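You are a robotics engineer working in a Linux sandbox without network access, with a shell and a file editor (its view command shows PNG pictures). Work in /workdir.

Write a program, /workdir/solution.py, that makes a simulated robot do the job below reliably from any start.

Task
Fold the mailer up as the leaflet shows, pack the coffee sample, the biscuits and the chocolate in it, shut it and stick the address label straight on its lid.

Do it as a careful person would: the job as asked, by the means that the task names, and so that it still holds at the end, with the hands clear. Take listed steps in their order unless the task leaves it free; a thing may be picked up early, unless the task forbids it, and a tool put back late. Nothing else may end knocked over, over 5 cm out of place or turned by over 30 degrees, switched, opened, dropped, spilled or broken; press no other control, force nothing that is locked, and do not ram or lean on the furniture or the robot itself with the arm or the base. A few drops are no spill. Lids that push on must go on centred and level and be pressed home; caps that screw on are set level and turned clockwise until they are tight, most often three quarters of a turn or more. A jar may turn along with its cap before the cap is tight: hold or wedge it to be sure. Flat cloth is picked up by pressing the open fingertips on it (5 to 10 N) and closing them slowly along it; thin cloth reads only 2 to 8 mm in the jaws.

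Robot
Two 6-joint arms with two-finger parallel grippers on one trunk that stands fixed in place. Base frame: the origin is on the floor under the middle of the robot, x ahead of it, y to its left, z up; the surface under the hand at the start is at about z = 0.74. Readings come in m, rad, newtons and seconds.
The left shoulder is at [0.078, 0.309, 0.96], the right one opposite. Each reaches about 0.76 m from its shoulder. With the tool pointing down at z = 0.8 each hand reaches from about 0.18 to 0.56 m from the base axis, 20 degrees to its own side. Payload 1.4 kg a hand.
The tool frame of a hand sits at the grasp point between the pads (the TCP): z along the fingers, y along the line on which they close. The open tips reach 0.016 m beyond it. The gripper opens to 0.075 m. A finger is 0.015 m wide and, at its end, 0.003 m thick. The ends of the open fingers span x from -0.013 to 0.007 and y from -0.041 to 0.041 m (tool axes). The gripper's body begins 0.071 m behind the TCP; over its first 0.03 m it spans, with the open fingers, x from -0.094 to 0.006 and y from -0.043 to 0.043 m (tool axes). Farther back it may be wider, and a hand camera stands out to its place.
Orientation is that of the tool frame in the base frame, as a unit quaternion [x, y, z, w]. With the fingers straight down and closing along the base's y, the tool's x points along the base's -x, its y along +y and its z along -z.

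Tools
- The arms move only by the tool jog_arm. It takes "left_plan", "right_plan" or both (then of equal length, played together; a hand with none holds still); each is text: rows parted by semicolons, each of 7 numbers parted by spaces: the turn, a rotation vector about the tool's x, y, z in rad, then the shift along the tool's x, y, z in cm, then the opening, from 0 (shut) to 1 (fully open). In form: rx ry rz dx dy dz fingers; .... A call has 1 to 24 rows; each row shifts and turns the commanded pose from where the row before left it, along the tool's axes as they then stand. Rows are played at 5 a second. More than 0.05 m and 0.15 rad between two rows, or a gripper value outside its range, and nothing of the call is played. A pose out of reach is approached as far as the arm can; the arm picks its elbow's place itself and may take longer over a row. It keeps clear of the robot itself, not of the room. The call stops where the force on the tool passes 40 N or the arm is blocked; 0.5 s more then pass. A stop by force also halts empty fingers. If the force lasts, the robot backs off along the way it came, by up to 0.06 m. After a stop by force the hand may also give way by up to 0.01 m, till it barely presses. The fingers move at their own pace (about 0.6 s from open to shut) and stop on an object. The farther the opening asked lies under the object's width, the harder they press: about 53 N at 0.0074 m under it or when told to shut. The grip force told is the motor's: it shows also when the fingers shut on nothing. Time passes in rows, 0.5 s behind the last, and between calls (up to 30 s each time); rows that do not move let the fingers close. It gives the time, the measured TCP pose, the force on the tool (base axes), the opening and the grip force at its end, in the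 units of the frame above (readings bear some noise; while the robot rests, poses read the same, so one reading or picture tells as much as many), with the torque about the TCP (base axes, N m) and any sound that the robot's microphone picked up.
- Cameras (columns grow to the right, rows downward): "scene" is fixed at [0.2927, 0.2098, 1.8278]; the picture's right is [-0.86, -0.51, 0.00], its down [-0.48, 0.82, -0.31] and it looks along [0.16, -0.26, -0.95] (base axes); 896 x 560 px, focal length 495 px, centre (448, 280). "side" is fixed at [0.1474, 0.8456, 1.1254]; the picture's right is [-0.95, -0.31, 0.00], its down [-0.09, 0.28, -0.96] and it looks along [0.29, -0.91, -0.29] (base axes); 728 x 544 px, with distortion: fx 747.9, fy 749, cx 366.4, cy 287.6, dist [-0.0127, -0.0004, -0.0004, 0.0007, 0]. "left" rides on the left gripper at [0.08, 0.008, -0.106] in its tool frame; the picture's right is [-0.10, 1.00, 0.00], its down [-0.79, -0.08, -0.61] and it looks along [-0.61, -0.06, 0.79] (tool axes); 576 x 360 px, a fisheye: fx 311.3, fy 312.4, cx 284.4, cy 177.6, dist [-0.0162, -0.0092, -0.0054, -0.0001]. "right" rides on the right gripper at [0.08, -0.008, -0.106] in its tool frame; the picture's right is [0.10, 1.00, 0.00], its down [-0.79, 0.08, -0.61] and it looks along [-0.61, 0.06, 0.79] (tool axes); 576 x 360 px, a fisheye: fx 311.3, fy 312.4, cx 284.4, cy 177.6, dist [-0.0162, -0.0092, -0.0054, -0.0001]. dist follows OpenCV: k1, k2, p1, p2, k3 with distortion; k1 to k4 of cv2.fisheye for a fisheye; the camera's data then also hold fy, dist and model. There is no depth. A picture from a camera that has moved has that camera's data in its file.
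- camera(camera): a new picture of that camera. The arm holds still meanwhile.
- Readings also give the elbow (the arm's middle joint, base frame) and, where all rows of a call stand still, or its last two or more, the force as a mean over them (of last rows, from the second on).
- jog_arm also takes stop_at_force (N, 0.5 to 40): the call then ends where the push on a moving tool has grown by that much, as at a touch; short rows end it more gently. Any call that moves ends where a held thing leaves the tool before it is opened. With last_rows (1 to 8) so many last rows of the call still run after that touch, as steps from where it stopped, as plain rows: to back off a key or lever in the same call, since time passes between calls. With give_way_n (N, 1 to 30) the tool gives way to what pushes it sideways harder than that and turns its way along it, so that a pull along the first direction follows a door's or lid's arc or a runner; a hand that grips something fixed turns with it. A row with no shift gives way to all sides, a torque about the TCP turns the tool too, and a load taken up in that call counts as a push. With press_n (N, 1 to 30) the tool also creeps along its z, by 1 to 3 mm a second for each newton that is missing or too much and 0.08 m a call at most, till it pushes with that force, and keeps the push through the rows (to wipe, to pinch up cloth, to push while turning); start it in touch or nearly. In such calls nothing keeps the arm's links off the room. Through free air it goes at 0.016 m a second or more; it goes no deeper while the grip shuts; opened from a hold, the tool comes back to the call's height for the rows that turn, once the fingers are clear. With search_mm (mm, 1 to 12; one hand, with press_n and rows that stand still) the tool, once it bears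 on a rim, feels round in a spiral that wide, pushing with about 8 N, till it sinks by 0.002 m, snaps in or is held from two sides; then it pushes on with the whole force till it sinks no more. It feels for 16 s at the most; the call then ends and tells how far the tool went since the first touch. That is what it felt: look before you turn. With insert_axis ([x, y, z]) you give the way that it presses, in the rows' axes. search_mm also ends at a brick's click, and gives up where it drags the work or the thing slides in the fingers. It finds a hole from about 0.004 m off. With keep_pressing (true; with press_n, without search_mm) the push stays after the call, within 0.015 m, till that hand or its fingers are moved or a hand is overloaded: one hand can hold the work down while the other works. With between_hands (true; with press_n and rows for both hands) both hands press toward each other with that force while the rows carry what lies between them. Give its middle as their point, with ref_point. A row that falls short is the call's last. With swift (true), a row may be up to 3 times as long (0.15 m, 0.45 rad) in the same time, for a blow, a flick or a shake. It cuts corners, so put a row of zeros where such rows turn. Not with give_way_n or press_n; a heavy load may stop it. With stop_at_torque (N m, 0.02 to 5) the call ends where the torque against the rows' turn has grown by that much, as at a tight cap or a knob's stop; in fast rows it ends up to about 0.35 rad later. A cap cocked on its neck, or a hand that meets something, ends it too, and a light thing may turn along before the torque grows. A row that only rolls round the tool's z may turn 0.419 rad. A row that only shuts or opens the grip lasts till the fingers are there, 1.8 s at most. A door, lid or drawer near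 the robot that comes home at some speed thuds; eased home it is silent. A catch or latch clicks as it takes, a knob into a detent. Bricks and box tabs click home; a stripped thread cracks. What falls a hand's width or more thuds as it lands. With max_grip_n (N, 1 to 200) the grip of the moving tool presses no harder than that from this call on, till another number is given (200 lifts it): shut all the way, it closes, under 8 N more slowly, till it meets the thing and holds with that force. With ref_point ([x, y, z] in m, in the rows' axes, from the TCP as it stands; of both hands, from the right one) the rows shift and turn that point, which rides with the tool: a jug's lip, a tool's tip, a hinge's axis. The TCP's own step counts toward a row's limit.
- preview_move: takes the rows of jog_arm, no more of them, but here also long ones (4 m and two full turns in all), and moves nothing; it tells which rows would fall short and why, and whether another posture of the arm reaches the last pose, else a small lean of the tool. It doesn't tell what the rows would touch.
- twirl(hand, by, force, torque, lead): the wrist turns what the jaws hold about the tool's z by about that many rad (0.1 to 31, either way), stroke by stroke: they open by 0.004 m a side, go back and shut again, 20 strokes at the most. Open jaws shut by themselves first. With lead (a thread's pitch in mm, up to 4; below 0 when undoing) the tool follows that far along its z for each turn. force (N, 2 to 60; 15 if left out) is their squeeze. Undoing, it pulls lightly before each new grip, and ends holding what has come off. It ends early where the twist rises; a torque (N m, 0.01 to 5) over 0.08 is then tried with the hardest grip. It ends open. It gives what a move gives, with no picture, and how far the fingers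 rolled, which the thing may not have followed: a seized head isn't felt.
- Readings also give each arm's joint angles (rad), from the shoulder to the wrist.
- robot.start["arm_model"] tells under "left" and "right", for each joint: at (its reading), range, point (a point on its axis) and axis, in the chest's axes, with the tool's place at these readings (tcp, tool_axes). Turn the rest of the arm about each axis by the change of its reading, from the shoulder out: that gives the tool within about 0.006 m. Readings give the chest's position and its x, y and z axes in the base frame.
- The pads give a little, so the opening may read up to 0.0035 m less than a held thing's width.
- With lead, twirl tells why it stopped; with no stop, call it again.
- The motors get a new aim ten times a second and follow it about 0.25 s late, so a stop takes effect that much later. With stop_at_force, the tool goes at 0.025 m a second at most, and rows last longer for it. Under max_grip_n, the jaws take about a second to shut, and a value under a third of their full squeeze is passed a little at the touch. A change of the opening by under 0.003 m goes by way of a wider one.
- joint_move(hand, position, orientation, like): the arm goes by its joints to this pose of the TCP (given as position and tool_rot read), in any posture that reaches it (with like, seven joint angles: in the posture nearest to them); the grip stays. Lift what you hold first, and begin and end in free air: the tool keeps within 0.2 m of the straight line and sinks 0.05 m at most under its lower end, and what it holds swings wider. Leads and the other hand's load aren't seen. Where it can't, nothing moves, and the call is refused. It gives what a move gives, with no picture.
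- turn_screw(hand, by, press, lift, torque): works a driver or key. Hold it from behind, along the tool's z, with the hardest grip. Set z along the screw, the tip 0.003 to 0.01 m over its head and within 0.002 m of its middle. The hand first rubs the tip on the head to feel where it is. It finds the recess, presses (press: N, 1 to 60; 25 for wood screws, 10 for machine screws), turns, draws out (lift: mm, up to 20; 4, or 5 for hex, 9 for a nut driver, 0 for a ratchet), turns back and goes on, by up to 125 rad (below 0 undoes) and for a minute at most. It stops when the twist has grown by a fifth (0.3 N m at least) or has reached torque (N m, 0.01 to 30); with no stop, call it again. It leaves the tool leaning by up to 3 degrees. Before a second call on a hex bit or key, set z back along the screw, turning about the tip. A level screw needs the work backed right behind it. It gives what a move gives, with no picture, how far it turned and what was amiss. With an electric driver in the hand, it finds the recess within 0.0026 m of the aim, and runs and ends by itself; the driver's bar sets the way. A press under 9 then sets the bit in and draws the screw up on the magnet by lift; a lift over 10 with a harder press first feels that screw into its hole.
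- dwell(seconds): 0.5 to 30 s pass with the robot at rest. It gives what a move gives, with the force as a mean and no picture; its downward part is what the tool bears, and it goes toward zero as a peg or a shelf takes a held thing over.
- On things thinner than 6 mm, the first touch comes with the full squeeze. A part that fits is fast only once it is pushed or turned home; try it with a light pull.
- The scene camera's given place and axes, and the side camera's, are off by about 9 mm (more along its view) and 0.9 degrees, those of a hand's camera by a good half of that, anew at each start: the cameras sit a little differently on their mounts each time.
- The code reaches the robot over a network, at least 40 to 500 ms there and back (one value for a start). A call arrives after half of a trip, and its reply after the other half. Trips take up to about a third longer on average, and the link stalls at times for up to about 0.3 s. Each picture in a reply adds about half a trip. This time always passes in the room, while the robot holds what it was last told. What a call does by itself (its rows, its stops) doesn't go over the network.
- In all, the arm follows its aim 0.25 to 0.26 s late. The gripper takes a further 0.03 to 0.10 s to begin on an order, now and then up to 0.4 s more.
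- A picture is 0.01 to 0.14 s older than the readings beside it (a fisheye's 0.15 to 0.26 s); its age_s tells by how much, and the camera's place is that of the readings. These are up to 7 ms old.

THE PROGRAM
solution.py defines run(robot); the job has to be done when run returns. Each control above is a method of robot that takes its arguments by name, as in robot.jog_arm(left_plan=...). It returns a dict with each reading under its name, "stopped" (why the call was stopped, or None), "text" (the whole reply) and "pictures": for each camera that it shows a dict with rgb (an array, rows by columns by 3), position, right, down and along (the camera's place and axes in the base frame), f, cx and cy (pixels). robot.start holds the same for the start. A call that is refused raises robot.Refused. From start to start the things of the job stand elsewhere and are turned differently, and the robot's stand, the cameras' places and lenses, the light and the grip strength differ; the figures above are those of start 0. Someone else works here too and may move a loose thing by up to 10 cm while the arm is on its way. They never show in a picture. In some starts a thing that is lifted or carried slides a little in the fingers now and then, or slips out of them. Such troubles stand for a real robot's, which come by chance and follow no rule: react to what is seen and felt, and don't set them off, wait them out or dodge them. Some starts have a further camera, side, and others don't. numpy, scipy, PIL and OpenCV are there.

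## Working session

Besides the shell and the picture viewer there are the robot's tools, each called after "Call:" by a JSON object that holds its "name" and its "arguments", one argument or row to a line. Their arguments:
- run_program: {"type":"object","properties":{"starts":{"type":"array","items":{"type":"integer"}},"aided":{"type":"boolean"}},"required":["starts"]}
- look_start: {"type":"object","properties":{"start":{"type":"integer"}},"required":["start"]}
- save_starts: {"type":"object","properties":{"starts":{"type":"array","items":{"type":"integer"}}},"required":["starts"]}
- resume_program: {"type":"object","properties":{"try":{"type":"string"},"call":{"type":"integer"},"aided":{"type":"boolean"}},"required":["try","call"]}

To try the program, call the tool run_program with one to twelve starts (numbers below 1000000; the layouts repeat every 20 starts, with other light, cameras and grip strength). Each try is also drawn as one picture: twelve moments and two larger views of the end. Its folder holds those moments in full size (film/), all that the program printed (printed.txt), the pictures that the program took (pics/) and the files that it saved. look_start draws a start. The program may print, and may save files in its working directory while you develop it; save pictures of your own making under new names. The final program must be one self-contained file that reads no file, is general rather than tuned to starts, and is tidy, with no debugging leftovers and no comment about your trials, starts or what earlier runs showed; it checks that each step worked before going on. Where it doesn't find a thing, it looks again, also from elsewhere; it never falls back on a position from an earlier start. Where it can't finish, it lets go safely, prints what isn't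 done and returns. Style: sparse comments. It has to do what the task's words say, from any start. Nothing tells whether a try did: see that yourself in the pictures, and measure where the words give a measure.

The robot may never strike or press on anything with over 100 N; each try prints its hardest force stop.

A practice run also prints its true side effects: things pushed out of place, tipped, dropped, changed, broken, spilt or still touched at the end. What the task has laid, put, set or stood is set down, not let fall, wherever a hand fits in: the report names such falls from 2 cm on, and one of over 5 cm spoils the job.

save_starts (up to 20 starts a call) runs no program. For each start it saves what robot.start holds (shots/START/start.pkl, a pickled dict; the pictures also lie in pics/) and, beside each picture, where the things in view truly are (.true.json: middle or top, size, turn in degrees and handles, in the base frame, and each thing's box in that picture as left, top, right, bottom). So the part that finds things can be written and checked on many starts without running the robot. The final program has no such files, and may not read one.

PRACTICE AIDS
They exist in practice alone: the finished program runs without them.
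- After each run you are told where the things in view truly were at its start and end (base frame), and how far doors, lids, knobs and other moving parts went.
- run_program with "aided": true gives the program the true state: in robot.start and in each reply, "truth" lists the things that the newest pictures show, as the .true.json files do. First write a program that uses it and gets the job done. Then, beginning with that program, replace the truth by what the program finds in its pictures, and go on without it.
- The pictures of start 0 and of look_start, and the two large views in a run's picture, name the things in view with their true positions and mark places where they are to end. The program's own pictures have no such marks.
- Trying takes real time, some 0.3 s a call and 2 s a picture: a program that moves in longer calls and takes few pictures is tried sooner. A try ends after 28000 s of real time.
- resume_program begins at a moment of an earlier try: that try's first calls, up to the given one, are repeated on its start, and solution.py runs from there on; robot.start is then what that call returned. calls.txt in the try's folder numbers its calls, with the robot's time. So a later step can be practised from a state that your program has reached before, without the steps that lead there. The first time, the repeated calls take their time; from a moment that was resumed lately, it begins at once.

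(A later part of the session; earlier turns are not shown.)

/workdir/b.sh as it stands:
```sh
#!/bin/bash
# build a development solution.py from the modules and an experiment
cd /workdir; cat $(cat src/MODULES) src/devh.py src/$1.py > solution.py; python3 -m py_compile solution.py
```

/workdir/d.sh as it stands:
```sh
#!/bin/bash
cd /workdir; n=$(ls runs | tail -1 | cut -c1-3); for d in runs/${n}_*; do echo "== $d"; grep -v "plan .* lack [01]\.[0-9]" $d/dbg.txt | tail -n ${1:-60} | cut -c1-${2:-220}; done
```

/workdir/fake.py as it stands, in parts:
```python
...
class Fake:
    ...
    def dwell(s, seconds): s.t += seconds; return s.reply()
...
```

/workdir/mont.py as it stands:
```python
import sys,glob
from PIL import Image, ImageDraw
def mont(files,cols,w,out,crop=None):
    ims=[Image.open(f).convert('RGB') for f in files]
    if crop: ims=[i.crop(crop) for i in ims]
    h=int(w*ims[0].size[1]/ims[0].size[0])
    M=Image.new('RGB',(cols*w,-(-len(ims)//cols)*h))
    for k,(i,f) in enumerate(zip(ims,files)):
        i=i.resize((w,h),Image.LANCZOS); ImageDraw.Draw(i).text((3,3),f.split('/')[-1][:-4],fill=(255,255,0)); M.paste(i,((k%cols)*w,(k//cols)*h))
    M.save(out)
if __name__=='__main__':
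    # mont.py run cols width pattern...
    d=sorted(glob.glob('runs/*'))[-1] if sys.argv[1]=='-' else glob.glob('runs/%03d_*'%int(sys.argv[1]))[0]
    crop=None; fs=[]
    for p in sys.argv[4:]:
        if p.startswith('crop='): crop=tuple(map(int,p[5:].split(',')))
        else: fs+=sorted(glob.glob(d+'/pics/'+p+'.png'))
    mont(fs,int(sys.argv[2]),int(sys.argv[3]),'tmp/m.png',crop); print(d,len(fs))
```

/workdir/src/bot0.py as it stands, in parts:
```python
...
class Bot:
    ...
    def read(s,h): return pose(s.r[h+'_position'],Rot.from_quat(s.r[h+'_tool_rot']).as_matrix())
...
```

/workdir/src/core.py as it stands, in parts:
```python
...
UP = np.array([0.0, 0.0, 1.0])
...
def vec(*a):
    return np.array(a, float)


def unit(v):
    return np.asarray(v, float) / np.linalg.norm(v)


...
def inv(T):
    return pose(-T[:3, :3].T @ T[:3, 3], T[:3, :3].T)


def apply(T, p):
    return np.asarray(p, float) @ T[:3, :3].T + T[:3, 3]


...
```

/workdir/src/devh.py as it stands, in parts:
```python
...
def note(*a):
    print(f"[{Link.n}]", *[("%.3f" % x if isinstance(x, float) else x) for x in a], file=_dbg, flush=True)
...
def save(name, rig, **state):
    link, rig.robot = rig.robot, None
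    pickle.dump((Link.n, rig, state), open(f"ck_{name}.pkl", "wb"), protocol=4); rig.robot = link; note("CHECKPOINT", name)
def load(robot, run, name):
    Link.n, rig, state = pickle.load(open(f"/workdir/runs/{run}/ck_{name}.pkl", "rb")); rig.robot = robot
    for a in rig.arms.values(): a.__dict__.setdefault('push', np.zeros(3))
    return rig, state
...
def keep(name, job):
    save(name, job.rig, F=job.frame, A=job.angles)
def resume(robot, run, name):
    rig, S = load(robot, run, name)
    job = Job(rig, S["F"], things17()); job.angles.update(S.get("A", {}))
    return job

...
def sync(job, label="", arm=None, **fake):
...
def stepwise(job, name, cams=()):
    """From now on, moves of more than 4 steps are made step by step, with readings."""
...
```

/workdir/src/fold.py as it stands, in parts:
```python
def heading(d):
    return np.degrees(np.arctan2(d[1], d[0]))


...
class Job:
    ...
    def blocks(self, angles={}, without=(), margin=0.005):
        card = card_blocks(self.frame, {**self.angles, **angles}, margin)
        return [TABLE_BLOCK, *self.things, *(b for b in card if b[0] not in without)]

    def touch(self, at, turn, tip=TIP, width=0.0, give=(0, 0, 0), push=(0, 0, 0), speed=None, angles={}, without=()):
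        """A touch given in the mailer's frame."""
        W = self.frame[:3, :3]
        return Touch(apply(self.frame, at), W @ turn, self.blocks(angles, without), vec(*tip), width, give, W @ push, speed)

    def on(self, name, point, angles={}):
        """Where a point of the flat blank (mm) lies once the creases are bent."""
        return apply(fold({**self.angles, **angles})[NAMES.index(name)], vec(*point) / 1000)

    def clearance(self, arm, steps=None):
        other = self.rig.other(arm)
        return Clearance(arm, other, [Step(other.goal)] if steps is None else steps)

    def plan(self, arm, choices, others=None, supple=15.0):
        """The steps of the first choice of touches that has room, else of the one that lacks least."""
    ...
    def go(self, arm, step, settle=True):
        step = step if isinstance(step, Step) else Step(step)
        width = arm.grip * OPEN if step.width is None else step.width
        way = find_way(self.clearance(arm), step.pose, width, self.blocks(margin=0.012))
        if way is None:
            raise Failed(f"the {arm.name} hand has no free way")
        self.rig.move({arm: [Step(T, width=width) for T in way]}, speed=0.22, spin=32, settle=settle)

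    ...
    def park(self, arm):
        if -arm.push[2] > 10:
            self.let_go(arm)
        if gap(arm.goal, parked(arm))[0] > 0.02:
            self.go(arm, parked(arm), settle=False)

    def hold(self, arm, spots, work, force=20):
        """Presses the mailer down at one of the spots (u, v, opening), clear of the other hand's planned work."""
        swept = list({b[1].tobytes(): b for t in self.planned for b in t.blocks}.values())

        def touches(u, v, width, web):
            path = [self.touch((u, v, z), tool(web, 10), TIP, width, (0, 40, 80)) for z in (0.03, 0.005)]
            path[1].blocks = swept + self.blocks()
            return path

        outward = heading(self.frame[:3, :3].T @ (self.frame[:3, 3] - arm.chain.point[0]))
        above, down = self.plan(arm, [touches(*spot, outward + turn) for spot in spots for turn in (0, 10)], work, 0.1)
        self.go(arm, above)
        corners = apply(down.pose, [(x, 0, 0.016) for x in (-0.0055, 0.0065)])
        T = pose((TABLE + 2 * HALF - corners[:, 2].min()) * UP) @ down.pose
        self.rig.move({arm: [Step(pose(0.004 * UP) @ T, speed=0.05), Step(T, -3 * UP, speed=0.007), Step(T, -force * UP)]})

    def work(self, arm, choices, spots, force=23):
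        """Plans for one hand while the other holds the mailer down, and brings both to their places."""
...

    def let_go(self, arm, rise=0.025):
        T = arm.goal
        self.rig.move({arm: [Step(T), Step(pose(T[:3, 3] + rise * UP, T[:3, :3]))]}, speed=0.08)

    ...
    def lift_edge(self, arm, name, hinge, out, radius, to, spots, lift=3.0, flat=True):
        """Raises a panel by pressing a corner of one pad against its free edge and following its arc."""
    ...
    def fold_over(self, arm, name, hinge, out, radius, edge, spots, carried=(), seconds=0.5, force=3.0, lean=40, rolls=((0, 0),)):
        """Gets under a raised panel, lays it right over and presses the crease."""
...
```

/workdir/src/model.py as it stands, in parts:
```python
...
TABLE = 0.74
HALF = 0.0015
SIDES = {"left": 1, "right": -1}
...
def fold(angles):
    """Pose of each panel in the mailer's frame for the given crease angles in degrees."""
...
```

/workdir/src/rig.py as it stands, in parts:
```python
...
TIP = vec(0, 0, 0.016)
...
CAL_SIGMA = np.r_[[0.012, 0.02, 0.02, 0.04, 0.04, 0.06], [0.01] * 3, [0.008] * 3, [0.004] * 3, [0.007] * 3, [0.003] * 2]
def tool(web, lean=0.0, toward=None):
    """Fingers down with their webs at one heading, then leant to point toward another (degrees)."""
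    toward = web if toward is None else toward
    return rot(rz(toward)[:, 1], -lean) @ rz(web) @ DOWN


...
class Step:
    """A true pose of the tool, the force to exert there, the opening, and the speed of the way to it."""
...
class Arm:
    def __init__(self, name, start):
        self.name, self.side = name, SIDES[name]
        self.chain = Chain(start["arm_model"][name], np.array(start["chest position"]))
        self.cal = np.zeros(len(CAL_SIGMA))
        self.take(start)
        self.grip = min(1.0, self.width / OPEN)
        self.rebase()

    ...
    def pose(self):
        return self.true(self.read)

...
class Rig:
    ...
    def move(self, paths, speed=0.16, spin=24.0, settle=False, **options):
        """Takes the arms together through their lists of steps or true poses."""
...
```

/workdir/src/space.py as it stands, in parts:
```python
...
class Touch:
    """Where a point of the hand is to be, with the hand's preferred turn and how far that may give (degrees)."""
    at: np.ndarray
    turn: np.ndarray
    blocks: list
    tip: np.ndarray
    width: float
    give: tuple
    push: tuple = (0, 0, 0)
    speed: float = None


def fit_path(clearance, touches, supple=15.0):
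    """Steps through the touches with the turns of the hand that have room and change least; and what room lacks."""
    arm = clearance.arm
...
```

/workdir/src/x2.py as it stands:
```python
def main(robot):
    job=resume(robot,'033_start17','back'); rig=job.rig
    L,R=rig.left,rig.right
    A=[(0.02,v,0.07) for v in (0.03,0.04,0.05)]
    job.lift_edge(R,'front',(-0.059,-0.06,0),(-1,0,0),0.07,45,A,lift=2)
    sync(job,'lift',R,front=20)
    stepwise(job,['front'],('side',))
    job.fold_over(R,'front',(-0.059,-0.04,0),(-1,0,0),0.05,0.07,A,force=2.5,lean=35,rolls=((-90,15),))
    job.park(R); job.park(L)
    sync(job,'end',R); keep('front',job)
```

View /workdir/tmp/m.png

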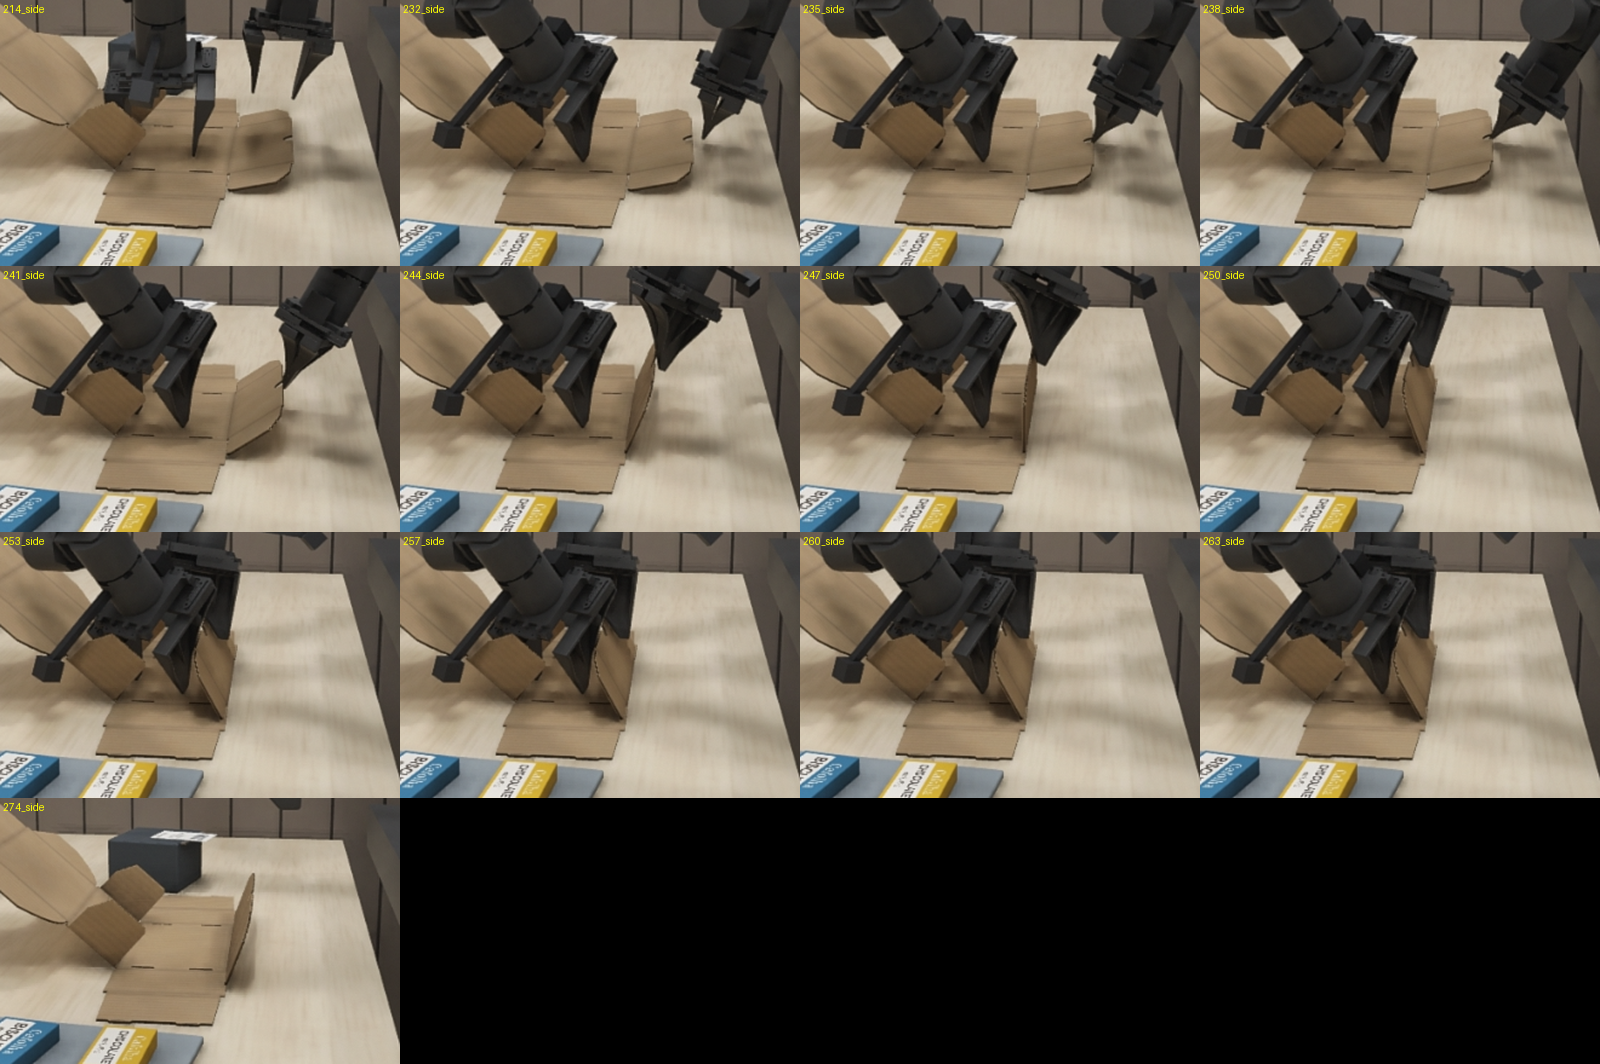

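```bash
cd /workdir; python3 - <<'EOF'
s=open('src/fold.py').read()
s=s.replace("vec(*tip), width, give, W @ push, speed)","vec(*tip), width, give, W @ push, speed, angles)")
s=s.replace("for t in self.planned for b in t.blocks}.values())","for t in self.planned for b in self.blocks(t.angles)}.values())")
open('src/fold.py','w').write(s)
s=open('src/space.py').read()
s=s.replace("""    speed: float = None


def fit_path""","""    speed: float = None
    angles: dict = None


def fit_path""")
open('src/space.py','w').write(s)
s=open('src/devh.py').read()
s=s.replace("    link, rig.robot = rig.robot, None\n","    link, rig.robot = rig.robot, None; mv = rig.__dict__.pop('move', None)\n").replace("""rig.robot = link; note("CHECKPOINT", name)""","""rig.robot = link; note("CHECKPOINT", name)
    if mv: rig.move = mv""")
open('src/devh.py','w').write(s)
EOF
sed -i 's/    stepwise(job/    if not FAKE: keep("lift",job)\n    job.VERB=1; globals().update(VERBOSE=FAKE)\n    stepwise(job/' src/x2.py
./b.sh x2; python3 fake.py 2>&1 | grep -v "^ *File\|^Trace" | tail -32
```

```text
     key [ 0.248 -0.084  0.771] tilt [-15.   0. -15.] {}
  plan right lack 0.0  choice 0
     key [ 0.309 -0.083  0.787] tilt [0 0 0] {}
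     key [ 0.326 -0.083  0.791] tilt [0 0 0] {}
     key [ 0.351 -0.083  0.787] tilt [0 0 0] {'other arm': 2.9}
     key [ 0.371 -0.082  0.77 ] tilt [0 0 0] {'other arm': 3.2}
     key [ 0.379 -0.082  0.752] tilt [0 0 0] {'other arm': 15.7}
     key [ 0.378 -0.082  0.754] tilt [0 0 0] {'other arm': 14.5}
     key [ 0.373 -0.082  0.766] tilt [0 0 0] {'other arm': 4.2}
     key [ 0.362 -0.082  0.78 ] tilt [0 0 0] {'other arm': 2.1}
     key [ 0.343 -0.083  0.79 ] tilt [0 0 0] {'other arm': 0.8}
     key [ 0.321 -0.083  0.791] tilt [0 0 0] {}
     key [ 0.305 -0.083  0.785] tilt [0 0 0] {}
     key [ 0.292 -0.084  0.774] tilt [0 0 0] {}
     key [ 0.281 -0.084  0.755] tilt [0 0 0] {}
     key [ 0.274 -0.084  0.746] tilt [0 0 0] {}
     key [ 0.252 -0.084  0.747] tilt [0 0 0] {}
     key [ 0.248 -0.084  0.771] tilt [0 0 0] {}
     key [ 0.407 -0.012  0.746] tilt [  0. -30. -80.] {'front': 6.6}
     key [ 0.407 -0.012  0.771] tilt [  0. -30. -80.] {'other arm': 0.9}
     key [ 0.407 -0.012  0.746] tilt [  0. -30. -80.] {'front': 1.2, 'left front ear': 0.9}
     key [ 0.407 -0.012  0.771] tilt [  0. -30. -80.] {}
     key [ 0.407 -0.002  0.746] tilt [ 0. 10. 40.] {'left back ear': 4.2, 'front': 0.9}
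     key [ 0.407 -0.002  0.771] tilt [ 0. 10. 40.] {}
     key [ 0.407 -0.002  0.746] tilt [ 0. 10. 20.] {'front': 1.9}
     key [ 0.407 -0.002  0.771] tilt [ 0. 10. 20.] {'other arm': 0.6, 'reach': 5.6}
     key [0.407 0.008 0.746] tilt [ 0.  0. 40.] {'left back ear': 7.0, 'front': 2.1, 'other arm': 3.5}
     key [0.407 0.008 0.771] tilt [ 0.  0. 40.] {'left back ear': 1.5, 'other arm': 2.7}
     key [0.407 0.008 0.746] tilt [ 0. 10. 20.] {'left back ear': 7.9, 'front': 1.9}
     key [0.407 0.008 0.771] tilt [ 0. 10. 20.] {'left back ear': 0.5}
  plan left lack 4.2 left back ear choice 2
robot time 61 s, cpu 14 s
```

```bash
cd /workdir; sed -i 's/A=\[(0.02,v,0.07) for v in (0.03,0.04,0.05)\]/A=[(0.026,v,0.06) for v in (0.033,0.04,0.025)]/; s/    job.VERB=1; globals().update(VERBOSE=FAKE)/    pass/; s/(-0.059,-0.04,0),(-1,0,0),0.05/(-0.059,-0.05,0),(-1,0,0),0.05/' src/x2.py
./b.sh x2; python3 fake.py 2>&1 | grep -v "^ *File\|^Trace" | tail -32
```

```text
  plan right lack 0.0  choice 0
  plan left lack 0.0  choice 0
  plan right lack 0.0  choice 0
  plan left lack 0.5 other arm choice 2
robot time 60 s, cpu 12 s
```

```bash
cd /workdir; cat >> src/fold.py <<'EOF'

    def sweep_ear(self, arm, side, spots, to=168, seconds=0.5):
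        """Swings a front ear of the standing wall inward with the closed fingers."""
        name, s = f"{side} front ear", SIDES[side]

        def along(a, radius=42, off=6, height=14, force=0.0, shown=None):
            angles = {"front": min(self.angles["front"], 92), name: a}
            at, face = (self.on(name, (-59 - height, s * (90 + radius), z - off), angles) for z in (0, 1))
            turn = tool(s * np.interp(a, (0, 170), (45, 0)), np.interp(a, (0, 90, 170), (32, 18, 0)), -s * min(a, 90) * 0.7)
            return self.touch(at, turn, give=(15, 20, 50), push=force * unit(face - at), angles={**angles, name: shown or a})

        now = self.angles[name]
        path = [along(now, off=18, height=height) for height in (85, 14)]
        path += [along(a, force=2.5) for a in np.linspace(now + 10, to, 8)]
        path += [along(a, shown=max(a, 88)) for a in (140, 110, 80)] + [along(80, off=12, height=85, shown=88)]
        steps = self.work(arm, [path], spots, 18)
        self.rig.move({arm: steps[:-4]}, speed=0.07, spin=30)
        self.rig.robot.dwell(seconds=seconds)
        self.rig.move({arm: steps[-4:]}, speed=0.1, spin=30)
        self.angles[name] = 88.0
EOF
cat > src/x2.py <<'EOF'
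def main(robot):
    job=resume(robot,'033_start17','back'); rig=job.rig
    L,R=rig.left,rig.right
    A=[(0.026,v,0.06) for v in (0.033,0.04,0.025)]
    job.lift_edge(R,'front',(-0.059,-0.06,0),(-1,0,0),0.07,55,A,lift=2.5)
    sync(job,'lift',R,front=20)
    job.fold_over(R,'front',(-0.059,-0.05,0),(-1,0,0),0.05,0.07,A,force=2.5,lean=35,rolls=((-90,15),))
    job.park(R); job.park(L)
    sync(job,'front',R,front=95)
    if not FAKE: keep('front',job)
    if job.angles['front']<80: return
    stepwise(job,['front','right front ear','left front ear'],('side',))
    for arm,s in ((R,-1),(L,1)):
        job.sweep_ear(arm,arm.name,[(u,-s*v,0.06) for u in (0.01,0.025) for v in (0.035,0.045)])
        sync(job,'ear',arm)
    job.park(R); job.park(L)
    sync(job,'end',R)
    if not FAKE: keep('fears',job)
EOF
./b.sh x2; python3 fake.py 2>&1 | grep -v "^ *File\|^Trace" | tail -32
```

```text
  plan right lack 0.0  choice 0
  plan left lack 0.0  choice 0
  plan right lack 0.0  choice 0
  plan left lack 0.5 other arm choice 2
  plan right lack 0.7 right front ear choice 0
  plan left lack 4.8 other arm choice 2
  plan left lack 0.7 left front ear choice 0
  plan right lack 3.1 right front ear choice 2
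robot time 122 s, cpu 33 s
```

Call:
{"name": "resume_program", "arguments": {
  "try": "033_start17",
  "call": 161,
  "aided": true
}}

```text
start 17: the program ran to its end; ended at 477 s after 124 calls; force stops 1, the hardest at 40 N; side effects: none; picture: runs/038_start17/film.png
truly, at the start (base frame, m): mailer middle [0.341, -0.033, 0.741], turned -101.0 degrees; coffee sample middle [0.593, 0.288, 0.756], turned 88.0 degrees; mailer inside top [0.345, -0.034, 0.743], turned -101.0 degrees; biscuits middle [0.499, 0.302, 0.756], turned 79.0 degrees; chocolate middle [0.407, 0.305, 0.756], turned 87.0 degrees; address label middle [0.436, -0.362, 0.815], turned -101.0 degrees; mailer right outer wall middle [0.317, -0.16, 0.741], turned to -0.0 degrees (shut 90.0, open 0.0); mailer right wall top middle [0.309, -0.198, 0.741], turned to 0.0 degrees (shut 90.0, open 0.0); mailer right front ear middle [0.228, -0.13, 0.741], turned to -0.0 degrees (shut 90.0, open 0.0); mailer right back ear middle [0.41, -0.165, 0.741], turned to 0.0 degrees (shut 90.0, open 0.0); mailer front wall middle [0.249, -0.015, 0.741], turned to 0.0 degrees (shut 90.0, open 0.0); mailer back wall middle [0.434, -0.051, 0.741], turned to -0.0 degrees (shut 90.0, open 0.0); mailer right inner wall middle [0.302, -0.235, 0.741], turned to 0.0 degrees (shut 90.0, open 0.0); mailer right lid wing middle [0.504, -0.176, 0.741], turned to 0.0 degrees (shut 90.0, open 0.0); mailer left outer wall middle [0.366, 0.093, 0.741], turned to -0.0 degrees (shut 90.0, open 0.0); mailer lid middle [0.525, -0.069, 0.741], turned to -0.0 degrees (shut 90.0, open 0.0)
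truly, at the end (base frame, m): mailer middle [0.403, -0.045, 0.741], turned -88.0 degrees; coffee sample middle [0.593, 0.288, 0.756], turned 88.0 degrees; mailer inside top [0.407, -0.045, 0.743], turned -88.0 degrees; biscuits middle [0.499, 0.302, 0.756], turned 79.0 degrees; chocolate middle [0.407, 0.305, 0.756], turned 87.0 degrees; address label middle [0.436, -0.362, 0.815], turned -101.0 degrees; label feeder middle [0.476, -0.37, 0.777], turned -101.0 degrees; mailer right inner wall middle [0.409, -0.251, 0.742], turned to -0.0 degrees (shut 90.0, open 0.0); mailer right front ear middle [0.326, -0.164, 0.768], turned to -1.0 degrees (shut 90.0, open 0.0); mailer right wall top middle [0.408, -0.213, 0.742], turned to -0.0 degrees (shut 90.0, open 0.0); gift goods board middle [0.499, 0.298, 0.744], turned 84.0 degrees; green t-shirt middle [0.503, 0.583, 0.784]; mailer right outer wall middle [0.407, -0.174, 0.742], turned to 0.3 degrees (shut 90.0, open 0.0); mailer left inner wall middle [0.396, 0.161, 0.742], turned to -0.0 degrees (shut 90.0, open 0.0); mailer right back ear middle [0.477, -0.139, 0.782], turned to 76.3 degrees (shut 90.0, open 0.0); mailer left wall top middle [0.397, 0.122, 0.742], turned to 0.0 degrees (shut 90.0, open 0.0)
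truly, parts that move: mailer right outer wall turns from 90 (shut) to 0 (open) degrees: -0 at the start, -0 to 0.4 on the way, 0.3 at the end; mailer right wall top turns from 90 (shut) to 0 (open) degrees: 0 at the start, 0 to 0 on the way, -0 at the end; mailer right front ear turns from 90 (shut) to 0 (open) degrees: -0 at the start, -6.2 to -0 on the way, -1 at the end; mailer right back ear turns from 90 (shut) to 0 (open) degrees: 0 at the start, 0 to 124.1 on the way, 76.3 at the end; mailer front wall turns from 90 (shut) to 0 (open) degrees: 0 at the start, 0 to 114.4 on the way, 50.7 at the end; mailer back wall turns from 90 (shut) to 0 (open) degrees: -0 at the start, -0 to 41.3 on the way, 36.4 at the end; mailer right inner wall turns from 90 (shut) to 0 (open) degrees: 0 at the start, 0 to 0 on the way, -0 at the end; mailer right lid wing turns from 90 (shut) to 0 (open) degrees: 0 at the start, 0 to 0.2 on the way, 0.2 at the end
```

```bash
cd /workdir; ./d.sh 60 170; python3 mont.py - 6 300 '*side' crop=200,200,600,460
```

```text
== runs/038_start17
[178] lift [0.402, -0.045, 0.741] 2.000 0 back=41 front=18 Lbackear=90 Rbackear=90
[193] front [0.403, -0.045, 0.741] 2.000 0 Rbackear=90
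[193] CHECKPOINT front
[198]   plan left lack 5.3 other arm choice 2
[208] 0 [53.6, -6.1, 0.3] [0.403, -0.045, 0.741] -88.0 t0 r tip [ -70.3 -128.6   17.3] miss [6.2 3.4 2.7] F [-2.5 -1.4  1.7] w 0.0
[211] 1 [53.4, -1.2, 0.3] [0.403, -0.045, 0.741] -88.0 t0 r tip [ -37.6 -127.1   22.9] miss [19.6  5.3  8.9] F [-0.7  1.3  4.7] w 0.0
[214] 2 [53.4, -1.2, 0.3] [0.403, -0.045, 0.741] -88.0 t0 r tip [ -23.  -121.5   23. ] miss [17.9  7.1  9.7] F [-4.4  0.8 -0.1] w 0.0
[217] 3 [53.4, -1.2, 0.3] [0.403, -0.045, 0.741] -88.0 t0 r tip [ -13.9 -108.5   19.7] miss [13.6 10.4  6.8] F [-5.1  1.3  1.4] w 0.0
[220] 4 [53.4, -1.2, 0.3] [0.403, -0.045, 0.741] -88.0 t0 r tip [-12.4 -92.9  18.2] miss [ 6.4 11.9  5.5] F [-4.1 -0.6  1.3] w 0.0
[223] 5 [53.4, -1.2, 0.3] [0.403, -0.045, 0.741] -88.0 t0 r tip [-16.9 -75.7  15.4] miss [-0.7 12.7  2.9] F [-4.1 -1.9  0.8] w 0.0
[226] 6 [53.4, -1.2, 0.3] [0.403, -0.045, 0.741] -88.0 t0 r tip [-27.2 -62.7  14.4] miss [-7.2  9.6  1.8] F [-5.8 -2.8  1.2] w 0.0
[229] 7 [53.4, -1.2, 0.3] [0.403, -0.045, 0.741] -88.0 t0 r tip [-40.4 -51.9  16.8] miss [-10.7   7.    3.8] F [-3.8 -1.5  1.9] w 0.0
[232] 8 [53.4, -1.2, 0.3] [0.403, -0.045, 0.741] -88.0 t0 r tip [-58.9 -48.1  16.6] miss [-15.    2.1   3.2] F [-2.2 -1.6 -0.6] w 0.0
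[237] ear [0.403, -0.045, 0.741] 2.000 0 back=36 front=53 Lbackear=80 Rbackear=76
[239] STOPPED stopped in row 2 (left hand): the force on the tool passed its limit at 40 N (the readings are from after the stop); the commanded pose is now the measured 
[249] 0 [53.7, -1.1, -6.7] [0.403, -0.046, 0.741] -88.0 t0 l tip [-62.9 131.5   7.4] miss [18.7 -0.6  6.8] F [ 3.5 -0.3  1.1] w 0.0
[252] 1 [53.7, -1.0, -1.2] [0.403, -0.046, 0.741] -88.0 t0 l tip [-51.3 130.1  20.3] miss [14.7 -2.3  8.1] F [ 3.4 -2.  -2.6] w 0.0
[255] 2 [53.7, -1.0, -1.2] [0.403, -0.045, 0.741] -88.0 t0 l tip [-38.1 121.7  31.6] miss [15.  -6.9  9.8] F [-1.1  0.1 -1.8] w 0.0
[258] 3 [53.7, -1.0, -1.2] [0.403, -0.045, 0.741] -88.0 t0 l tip [-32.  109.7  36.9] miss [10.4 -9.1  7. ] F [-5.2  2.8  0.2] w 0.0
[261] 4 [53.7, -1.0, -1.2] [0.403, -0.045, 0.741] -88.0 t0 l tip [-30.5  94.2  40.4] miss [  4.9 -10.5   5.4] F [-4.2  3.6  0.5] w 0.0
[264] 5 [53.7, -1.0, -1.2] [0.403, -0.045, 0.741] -88.0 t0 l tip [-35.2  78.6  37.7] miss [-1.9 -9.7  1.2] F [-2.6  2.6  1. ] w 0.0
[267] 6 [53.7, -1.0, -1.2] [0.403, -0.045, 0.741] -88.0 t0 l tip [-43.7  65.8  31.5] miss [-7.3 -6.4 -2.7] F [-2.4  3.2  0.4] w 0.0
[270] 7 [53.7, -1.0, -1.2] [0.403, -0.045, 0.741] -88.0 t0 l tip [-56.6  56.5  22. ] miss [-12.3  -2.3  -6.4] F [-4.9  5.4  1.1] w 0.0
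[273] 8 [50.6, -1.0, -1.2] [0.403, -0.045, 0.741] -88.0 t0 l tip [-62.6  51.9  16.4] miss [-7.   1.8 -3.5] F [-2.3  5.   1.5] w 0.0
[278] ear [0.403, -0.045, 0.741] 2.000 0 back=36 front=51 Lbackear=78 Rbackear=76
[285] end [0.403, -0.045, 0.741] 2.000 0 Rbackear=76
[285] CHECKPOINT fears
runs/038_start17 23
```

```bash
cd /workdir; ls runs/038_start17/film; sed -n 176,196p runs/038_start17/calls.txt | cut -c1-200; python3 - <<'EOF'
import re
s=open('src/x2.py').read()
s=s.replace("    job.fold_over","    keep('lift',job); stepwise(job,['front','right back ear','left back ear'],('side',))\n    job.fold_over")
s=s[:s.index("    if job.angles['front']<80")]
open('src/x2.py','w').write(s)
EOF
./b.sh x2
```

```text
00_280s.png
01_300s.png
02_319s.png
03_341s.png
04_357s.png
05_378s.png
06_399s.png
07_411s.png
08_433s.png
09_462s.png
10_476s.png
11_477s.png
176 321.0 s camera
177 321.4 s camera
178 321.8 s camera
179 324.3 s jog_arm
180 325.3 s jog_arm
181 326.3 s jog_arm
182 327.3 s jog_arm
183 328.3 s jog_arm
184 334.2 s jog_arm
185 336.2 s jog_arm
186 337.4 s dwell
187 340.9 s jog_arm
188 347.4 s jog_arm
189 349.8 s jog_arm
190 356.4 s jog_arm
191 356.6 s camera
192 357.0 s camera
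193 357.5 s camera
194 362.7 s jog_arm
195 363.7 s jog_arm
196 364.7 s jog_arm
```

Call:
{"name": "resume_program", "arguments": {
  "try": "033_start17",
  "call": 161,
  "aided": true
}}

```text
start 17: the program ran to its end; ended at 371 s after 61 calls; force stops 0; side effects: none; picture: runs/039_start17/film.png
truly, at the start (base frame, m): mailer middle [0.341, -0.033, 0.741], turned -101.0 degrees; coffee sample middle [0.593, 0.288, 0.756], turned 88.0 degrees; mailer inside top [0.345, -0.034, 0.743], turned -101.0 degrees; biscuits middle [0.499, 0.302, 0.756], turned 79.0 degrees; chocolate middle [0.407, 0.305, 0.756], turned 87.0 degrees; address label middle [0.436, -0.362, 0.815], turned -101.0 degrees; mailer right outer wall middle [0.317, -0.16, 0.741], turned to -0.0 degrees (shut 90.0, open 0.0); mailer right wall top middle [0.309, -0.198, 0.741], turned to 0.0 degrees (shut 90.0, open 0.0); mailer right front ear middle [0.228, -0.13, 0.741], turned to -0.0 degrees (shut 90.0, open 0.0); mailer right back ear middle [0.41, -0.165, 0.741], turned to 0.0 degrees (shut 90.0, open 0.0); mailer front wall middle [0.249, -0.015, 0.741], turned to 0.0 degrees (shut 90.0, open 0.0); mailer back wall middle [0.434, -0.051, 0.741], turned to -0.0 degrees (shut 90.0, open 0.0); mailer right inner wall middle [0.302, -0.235, 0.741], turned to 0.0 degrees (shut 90.0, open 0.0); mailer right lid wing middle [0.504, -0.176, 0.741], turned to 0.0 degrees (shut 90.0, open 0.0); mailer left outer wall middle [0.366, 0.093, 0.741], turned to -0.0 degrees (shut 90.0, open 0.0); mailer lid middle [0.525, -0.069, 0.741], turned to -0.0 degrees (shut 90.0, open 0.0)
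truly, at the end (base frame, m): mailer middle [0.414, -0.044, 0.742], turned -83.0 degrees; coffee sample middle [0.593, 0.288, 0.756], turned 88.0 degrees; mailer inside top [0.418, -0.044, 0.743], turned -83.0 degrees; biscuits middle [0.499, 0.302, 0.756], turned 79.0 degrees; chocolate middle [0.407, 0.305, 0.756], turned 87.0 degrees; address label middle [0.436, -0.362, 0.815], turned -101.0 degrees; label feeder middle [0.476, -0.37, 0.777], turned -101.0 degrees; gift goods board middle [0.499, 0.298, 0.744], turned 84.0 degrees; green t-shirt middle [0.503, 0.583, 0.784]; mailer right inner wall middle [0.438, -0.249, 0.742], turned to 0.0 degrees (shut 90.0, open 0.0); mailer right front ear middle [0.355, -0.168, 0.773], turned to 0.0 degrees (shut 90.0, open 0.0); mailer left inner wall middle [0.391, 0.161, 0.742], turned to -0.0 degrees (shut 90.0, open 0.0); mailer right wall top middle [0.434, -0.211, 0.742], turned to 0.0 degrees (shut 90.0, open 0.0); mailer right outer wall middle [0.429, -0.172, 0.742], turned to 0.0 degrees (shut 90.0, open 0.0); mailer left wall top middle [0.395, 0.123, 0.742], turned to 0.0 degrees (shut 90.0, open 0.0); mailer left front ear middle [0.329, 0.063, 0.773], turned to 0.3 degrees (shut 90.0, open 0.0)
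truly, parts that move: mailer right outer wall turns from 90 (shut) to 0 (open) degrees: -0 at the start, -0 to -0 on the way, 0 at the end; mailer right wall top turns from 90 (shut) to 0 (open) degrees: 0 at the start, 0 to 0 on the way, 0 at the end; mailer right front ear turns from 90 (shut) to 0 (open) degrees: -0 at the start, -0 to -0 on the way, 0 at the end; mailer right back ear turns from 90 (shut) to 0 (open) degrees: 0 at the start, 0 to 90 on the way, 90 at the end; mailer front wall turns from 90 (shut) to 0 (open) degrees: 0 at the start, 0 to 115 on the way, 66.3 at the end; mailer back wall turns from 90 (shut) to 0 (open) degrees: -0 at the start, -0 to 41.3 on the way, 38.4 at the end; mailer right inner wall turns from 90 (shut) to 0 (open) degrees: 0 at the start, 0 to 0 on the way, 0 at the end; mailer right lid wing turns from 90 (shut) to 0 (open) degrees: 0 at the start, 0 to 0.2 on the way, 0.2 at the end
```

```bash
cd /workdir; ./d.sh 60 170; python3 mont.py - 4 400 '*side' crop=230,200,560,420
```

```text
== runs/039_start17
[176] lift [0.402, -0.045, 0.741] 1.000 0 back=41 front=18 Lbackear=90 Rbackear=90
[176] CHECKPOINT lift
[184] 0 [17.8, 90.0, 89.7] [0.402, -0.045, 0.741] -89.0 t0 r tip [-136.7  -50.1    5.2] miss [ 0.3 -0.1 -0.8] F [-0.5  0.3  2.7] w 0.4
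[187] 1 [15.5, 90.0, 89.7] [0.402, -0.045, 0.741] -89.0 t0 r tip [-123.2  -52.5    2.4] miss [-8.2 -2.5 -2.6] F [-2.4  0.9  2.2] w 0.4
[190] 2 [19.3, 90.0, 89.7] [0.402, -0.045, 0.741] -89.0 t0 r tip [-118.5  -54.     8.2] miss [-11.2  -4.   -5.1] F [-5.5 -0.8  3.3] w 0.4
[193] 3 [46.6, 90.0, 89.7] [0.402, -0.045, 0.741] -89.0 t0 r tip [-103.7  -50.5   31.4] miss [-6.5 -0.5 -1.1] F [-2.8  3.7 -2. ] w 0.4
[196] 4 [73.8, 90.0, 89.7] [0.402, -0.045, 0.741] -89.0 t0 r tip [-83.4 -43.8  45.4] miss [0.3 6.2 1.8] F [-5.1  0.2 -2.8] w 0.4
[199] 5 [91.9, 90.0, 89.7] [0.402, -0.045, 0.741] -89.0 t0 r tip [-64.7 -39.2  54.1] miss [ 2.7 10.8  4.6] F [-5.5  0.9 -2.1] w 0.4
[202] 6 [111.4, 90.0, 89.7] [0.402, -0.045, 0.741] -89.0 t0 r tip [-45.9 -46.   49.4] miss [-0.3  4.   1.1] F [-6.1  0.1  1.2] w 0.4
[205] 7 [112.2, 90.0, 89.7] [0.402, -0.045, 0.741] -89.0 t0 r tip [-47.2 -46.9  50. ] miss [-20.7   3.1  11.8] F [-11.6  -2.2  13. ] w 0.4
[208] 8 [114.4, 90.0, 89.7] [0.402, -0.045, 0.741] -89.0 t0 r tip [-45.4 -46.6  48.5] miss [-30.    3.4  23.7] F [-12.9  -6.3  22. ] w 0.4
[211] 9 [114.9, 90.0, 89.7] [0.402, -0.045, 0.741] -89.0 t0 r tip [-45.  -45.9  47.3] miss [-34.6   4.1  34.7] F [-13.8  -7.   31. ] w 0.4
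[214] 10 [110.2, 90.0, 89.7] [0.404, -0.045, 0.741] -88.0 t0 r tip [-47.1 -46.8  42.5] miss [-37.    3.2  31.6] F [-11.2  -6.4  36.2] w 0.4
[222] front [0.414, -0.044, 0.742] 7.000 0 
[222] CHECKPOINT front
runs/039_start17 13
```

View /workdir/tmp/m.png

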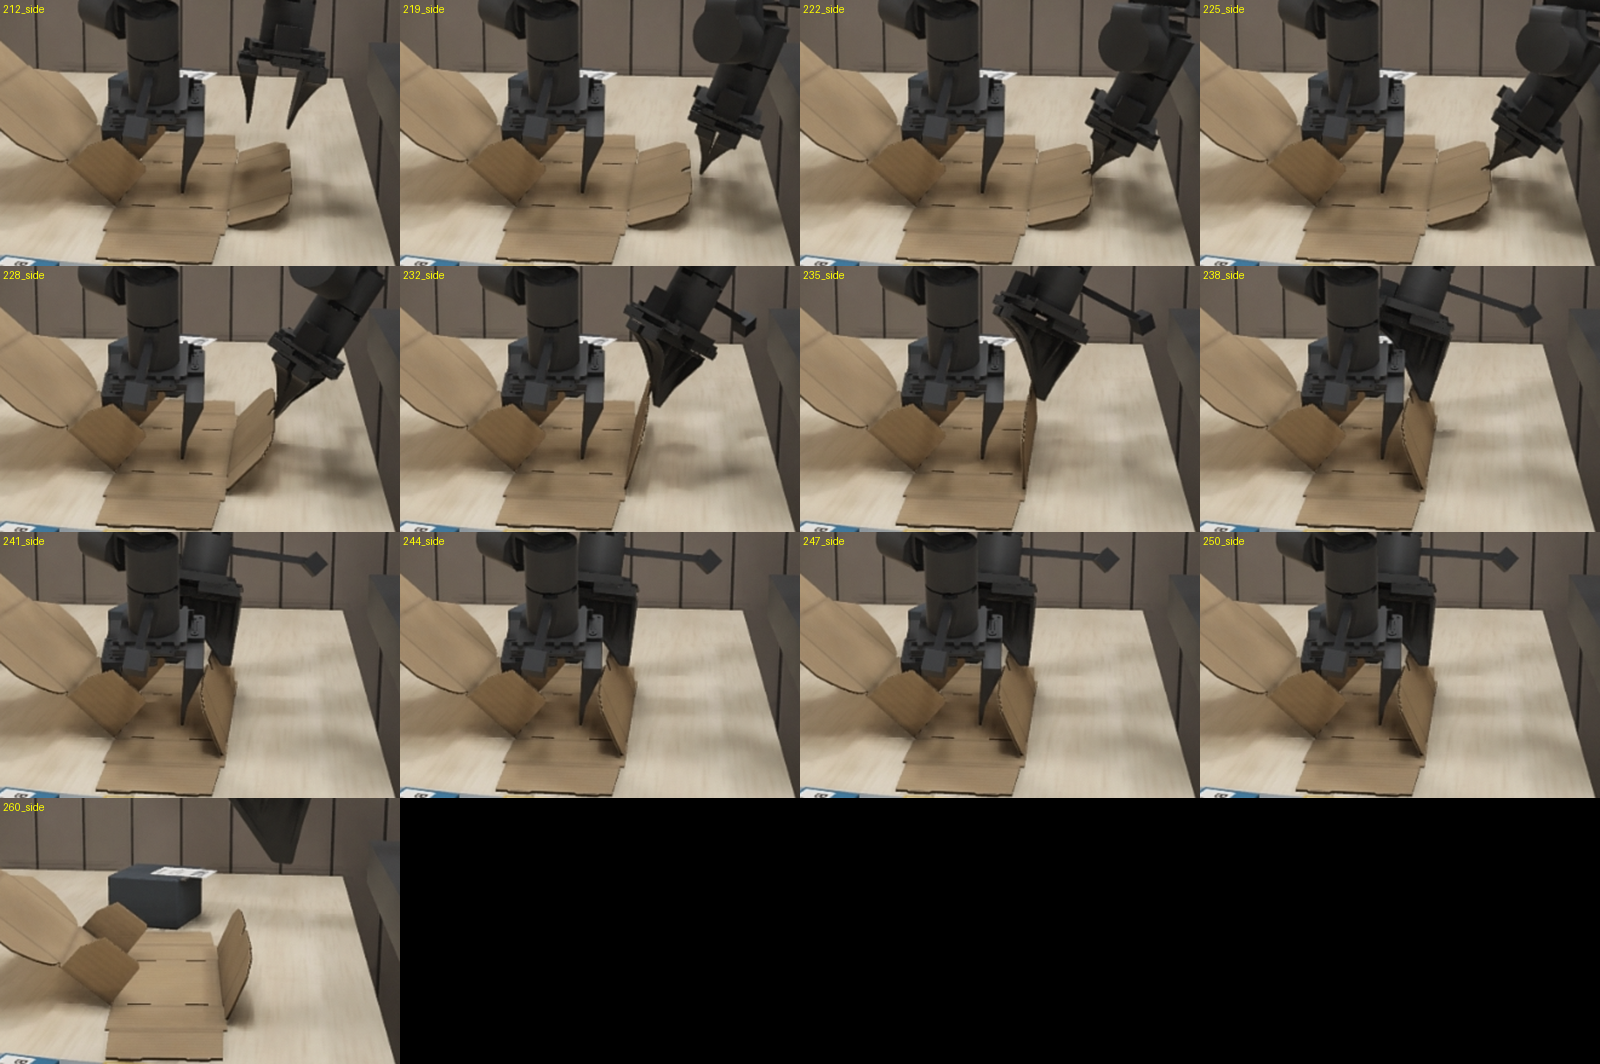

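```bash
cd /workdir; python3 - <<'EOF'
s=open('src/fold.py').read()
a=s.index("    def hold(self"); b=s.index("    def let_go(")
s=s[:a]+'''    def hold(self, arm, spots, work, swept, force):
        """Presses the mailer down at one of the spots (u, v, opening), clear of the other hand's work."""
        def touches(u, v, width, web):
            path = [self.touch((u, v, z), tool(web, 10), TIP, width, (0, 40, 80)) for z in (0.03, 0.005)]
            path[1].blocks = swept
            return path

        outward = heading(self.frame[:3, :3].T @ (self.frame[:3, 3] - arm.chain.point[0]))
        above, down = self.plan(arm, [touches(*spot, outward + turn) for spot in spots for turn in (0, 10)], work, 0.1)
        self.go(arm, above)
        corners = apply(down.pose, [(x, 0, 0.016) for x in (-0.0055, 0.0065)])
        T = pose((TABLE + 2 * HALF - corners[:, 2].min()) * UP) @ down.pose
        self.rig.move({arm: [Step(pose(0.004 * UP) @ T, speed=0.05), Step(T, -3 * UP, speed=0.007), Step(T, -force * UP)]})
        arm.holding = down

    def work(self, arm, choices, spots, force=20):
        """Plans for one hand while the other holds the mailer down, and brings both to their places."""
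        other = self.rig.other(arm)
        steps = self.plan(arm, choices, [])
        swept = list({b[1].tobytes(): b for t in self.planned for b in self.blocks(t.angles) + self.blocks()}.values())
        held = other.holding and any(np.linalg.norm(apply(inv(self.frame), other.tip)[:2] - s[:2]) < 0.012 for s in spots)
        if held:
            T = other.holding.pose
            stay = Touch(apply(T, TIP), T[:3, :3], swept, TIP, other.holding.width, (0, 0, 0))
            held = fit_path(self.clearance(other, steps), [stay])[1][0] < 0.004
        if not held:
            self.park(other)
        self.go(arm, steps[0])
        if not held:
            self.hold(other, spots, steps, swept, force)
        return steps[1:]

'''+s[b:]
s=s.replace('''        T = arm.goal
        self.rig.move({arm: [Step(T), Step(pose(T[:3, 3] + rise * UP, T[:3, :3]))]}, speed=0.08)''','''        if arm.holding:
            self.rig.move({arm: [Step(arm.goal), Step(pose(rise * UP) @ arm.goal)]}, speed=0.08)
            arm.holding = None''')
s=s.replace('''        if -arm.push[2] > 10:
            self.let_go(arm)
''','')
s=s.replace('''        step = step if isinstance(step, Step) else Step(step)
''','''        step = step if isinstance(step, Step) else Step(step)
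        self.let_go(arm)
''')
open('src/fold.py','w').write(s)
s=open('src/rig.py').read()
s=s.replace("        self.cal = np.zeros(len(CAL_SIGMA))\n","        self.cal, self.holding = np.zeros(len(CAL_SIGMA)), None\n")
open('src/rig.py','w').write(s)
s=open('src/devh.py').read()
s=s.replace("a.__dict__.setdefault('push', np.zeros(3))","a.__dict__.setdefault('push', np.zeros(3)); a.__dict__.setdefault('holding', Step(pose(0.004*UP)@a.goal,width=a.width) if a.push[2]<-10 else None)")
open('src/devh.py','w').write(s)
EOF
cat > src/x2.py <<'EOF'
def main(robot):
    job=resume(robot,'039_start17','lift'); rig=job.rig
    L,R=rig.left,rig.right
    A=[(0.026,v,0.06) for v in (0.033,0.04,0.025)]
    job.fold_over(R,'front',(-0.059,-0.05,0),(-1,0,0),0.05,0.07,A,force=2.5,lean=35,rolls=((-90,15),))
    sync(job,'front',R,front=95)
    job.park(R); job.park(L)
    if not FAKE: keep('front',job)
    if job.angles['front']<80: return
    stepwise(job,['front','right front ear','left front ear'],('side',))
    for arm,s in ((R,-1),(L,1)):
        job.sweep_ear(arm,arm.name,[(u,-s*v,0.06) for u in (0.01,0.025) for v in (0.035,0.045)])
        sync(job,'ear',arm)
    job.park(R); job.park(L)
    sync(job,'end',R)
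    if not FAKE: keep('fears',job)
EOF
./b.sh x2; python3 fake.py 2>&1 | grep -v "^ *File\|^Trace" | tail -32
```

```text
  plan right lack 0.0  choice 0
  plan left lack 0.6 other arm choice 2
  plan right lack 0.7 right front ear choice 0
  plan left lack 5.7 left back ear choice 2
  plan left lack 0.7 left front ear choice 0
  plan right lack 3.2 right front ear choice 2
robot time 102 s, cpu 35 s
```

Call:
{"name": "resume_program", "arguments": {
  "try": "039_start17",
  "call": 176,
  "aided": true
}}

```text
start 17: the program ran to its end; ended at 492 s after 116 calls; force stops 0; side effects: none; picture: runs/040_start17/film.png
truly, at the start (base frame, m): mailer middle [0.341, -0.033, 0.741], turned -101.0 degrees; coffee sample middle [0.593, 0.288, 0.756], turned 88.0 degrees; mailer inside top [0.345, -0.034, 0.743], turned -101.0 degrees; biscuits middle [0.499, 0.302, 0.756], turned 79.0 degrees; chocolate middle [0.407, 0.305, 0.756], turned 87.0 degrees; address label middle [0.436, -0.362, 0.815], turned -101.0 degrees; mailer right outer wall middle [0.317, -0.16, 0.741], turned to -0.0 degrees (shut 90.0, open 0.0); mailer right wall top middle [0.309, -0.198, 0.741], turned to 0.0 degrees (shut 90.0, open 0.0); mailer right front ear middle [0.228, -0.13, 0.741], turned to -0.0 degrees (shut 90.0, open 0.0); mailer right back ear middle [0.41, -0.165, 0.741], turned to 0.0 degrees (shut 90.0, open 0.0); mailer front wall middle [0.249, -0.015, 0.741], turned to 0.0 degrees (shut 90.0, open 0.0); mailer back wall middle [0.434, -0.051, 0.741], turned to -0.0 degrees (shut 90.0, open 0.0); mailer right inner wall middle [0.302, -0.235, 0.741], turned to 0.0 degrees (shut 90.0, open 0.0); mailer right lid wing middle [0.504,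 -0.176, 0.741], turned to 0.0 degrees (shut 90.0, open 0.0); mailer left outer wall middle [0.366, 0.093, 0.741], turned to -0.0 degrees (shut 90.0, open 0.0); mailer lid middle [0.525, -0.069, 0.741], turned to -0.0 degrees (shut 90.0, open 0.0)
truly, at the end (base frame, m): mailer middle [0.402, -0.045, 0.742], turned -89.0 degrees; coffee sample middle [0.593, 0.288, 0.756], turned 88.0 degrees; mailer inside top [0.406, -0.045, 0.743], turned -89.0 degrees; biscuits middle [0.499, 0.302, 0.756], turned 79.0 degrees; chocolate middle [0.407, 0.305, 0.756], turned 87.0 degrees; address label middle [0.436, -0.362, 0.815], turned -101.0 degrees; label feeder middle [0.476, -0.37, 0.777], turned -101.0 degrees; mailer right inner wall middle [0.407, -0.251, 0.742], turned to 0.0 degrees (shut 90.0, open 0.0); mailer right wall top middle [0.406, -0.213, 0.742], turned to 0.0 degrees (shut 90.0, open 0.0); gift goods board middle [0.499, 0.298, 0.744], turned 84.0 degrees; mailer right front ear middle [0.355, -0.133, 0.783], turned to 96.6 degrees (shut 90.0, open 0.0); green t-shirt middle [0.503, 0.583, 0.784]; mailer right outer wall middle [0.405, -0.174, 0.742], turned to 0.2 degrees (shut 90.0, open 0.0); mailer left inner wall middle [0.398, 0.161, 0.742], turned to -0.0 degrees (shut 90.0, open 0.0); mailer right back ear middle [0.474, -0.134, 0.783], turned to 89.9 degrees (shut 90.0, open 0.0); mailer left wall top middle [0.399, 0.123, 0.742], turned to -0.0 degrees (shut 90.0, open 0.0)
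truly, parts that move: mailer right outer wall turns from 90 (shut) to 0 (open) degrees: -0 at the start, -0 to 0.2 on the way, 0.2 at the end; mailer right wall top turns from 90 (shut) to 0 (open) degrees: 0 at the start, 0 to 0 on the way, 0 at the end; mailer right front ear turns from 90 (shut) to 0 (open) degrees: -0 at the start, -36.7 to 172 on the way, 96.6 at the end; mailer right back ear turns from 90 (shut) to 0 (open) degrees: 0 at the start, 0 to 90 on the way, 89.9 at the end; mailer front wall turns from 90 (shut) to 0 (open) degrees: 0 at the start, 0 to 149.8 on the way, 65.6 at the end; mailer back wall turns from 90 (shut) to 0 (open) degrees: -0 at the start, -0 to 41.3 on the way, 37.1 at the end; mailer right inner wall turns from 90 (shut) to 0 (open) degrees: 0 at the start, 0 to 0 on the way, 0 at the end; mailer right lid wing turns from 90 (shut) to 0 (open) degrees: 0 at the start, 0 to 0.2 on the way, 0.2 at the end
```

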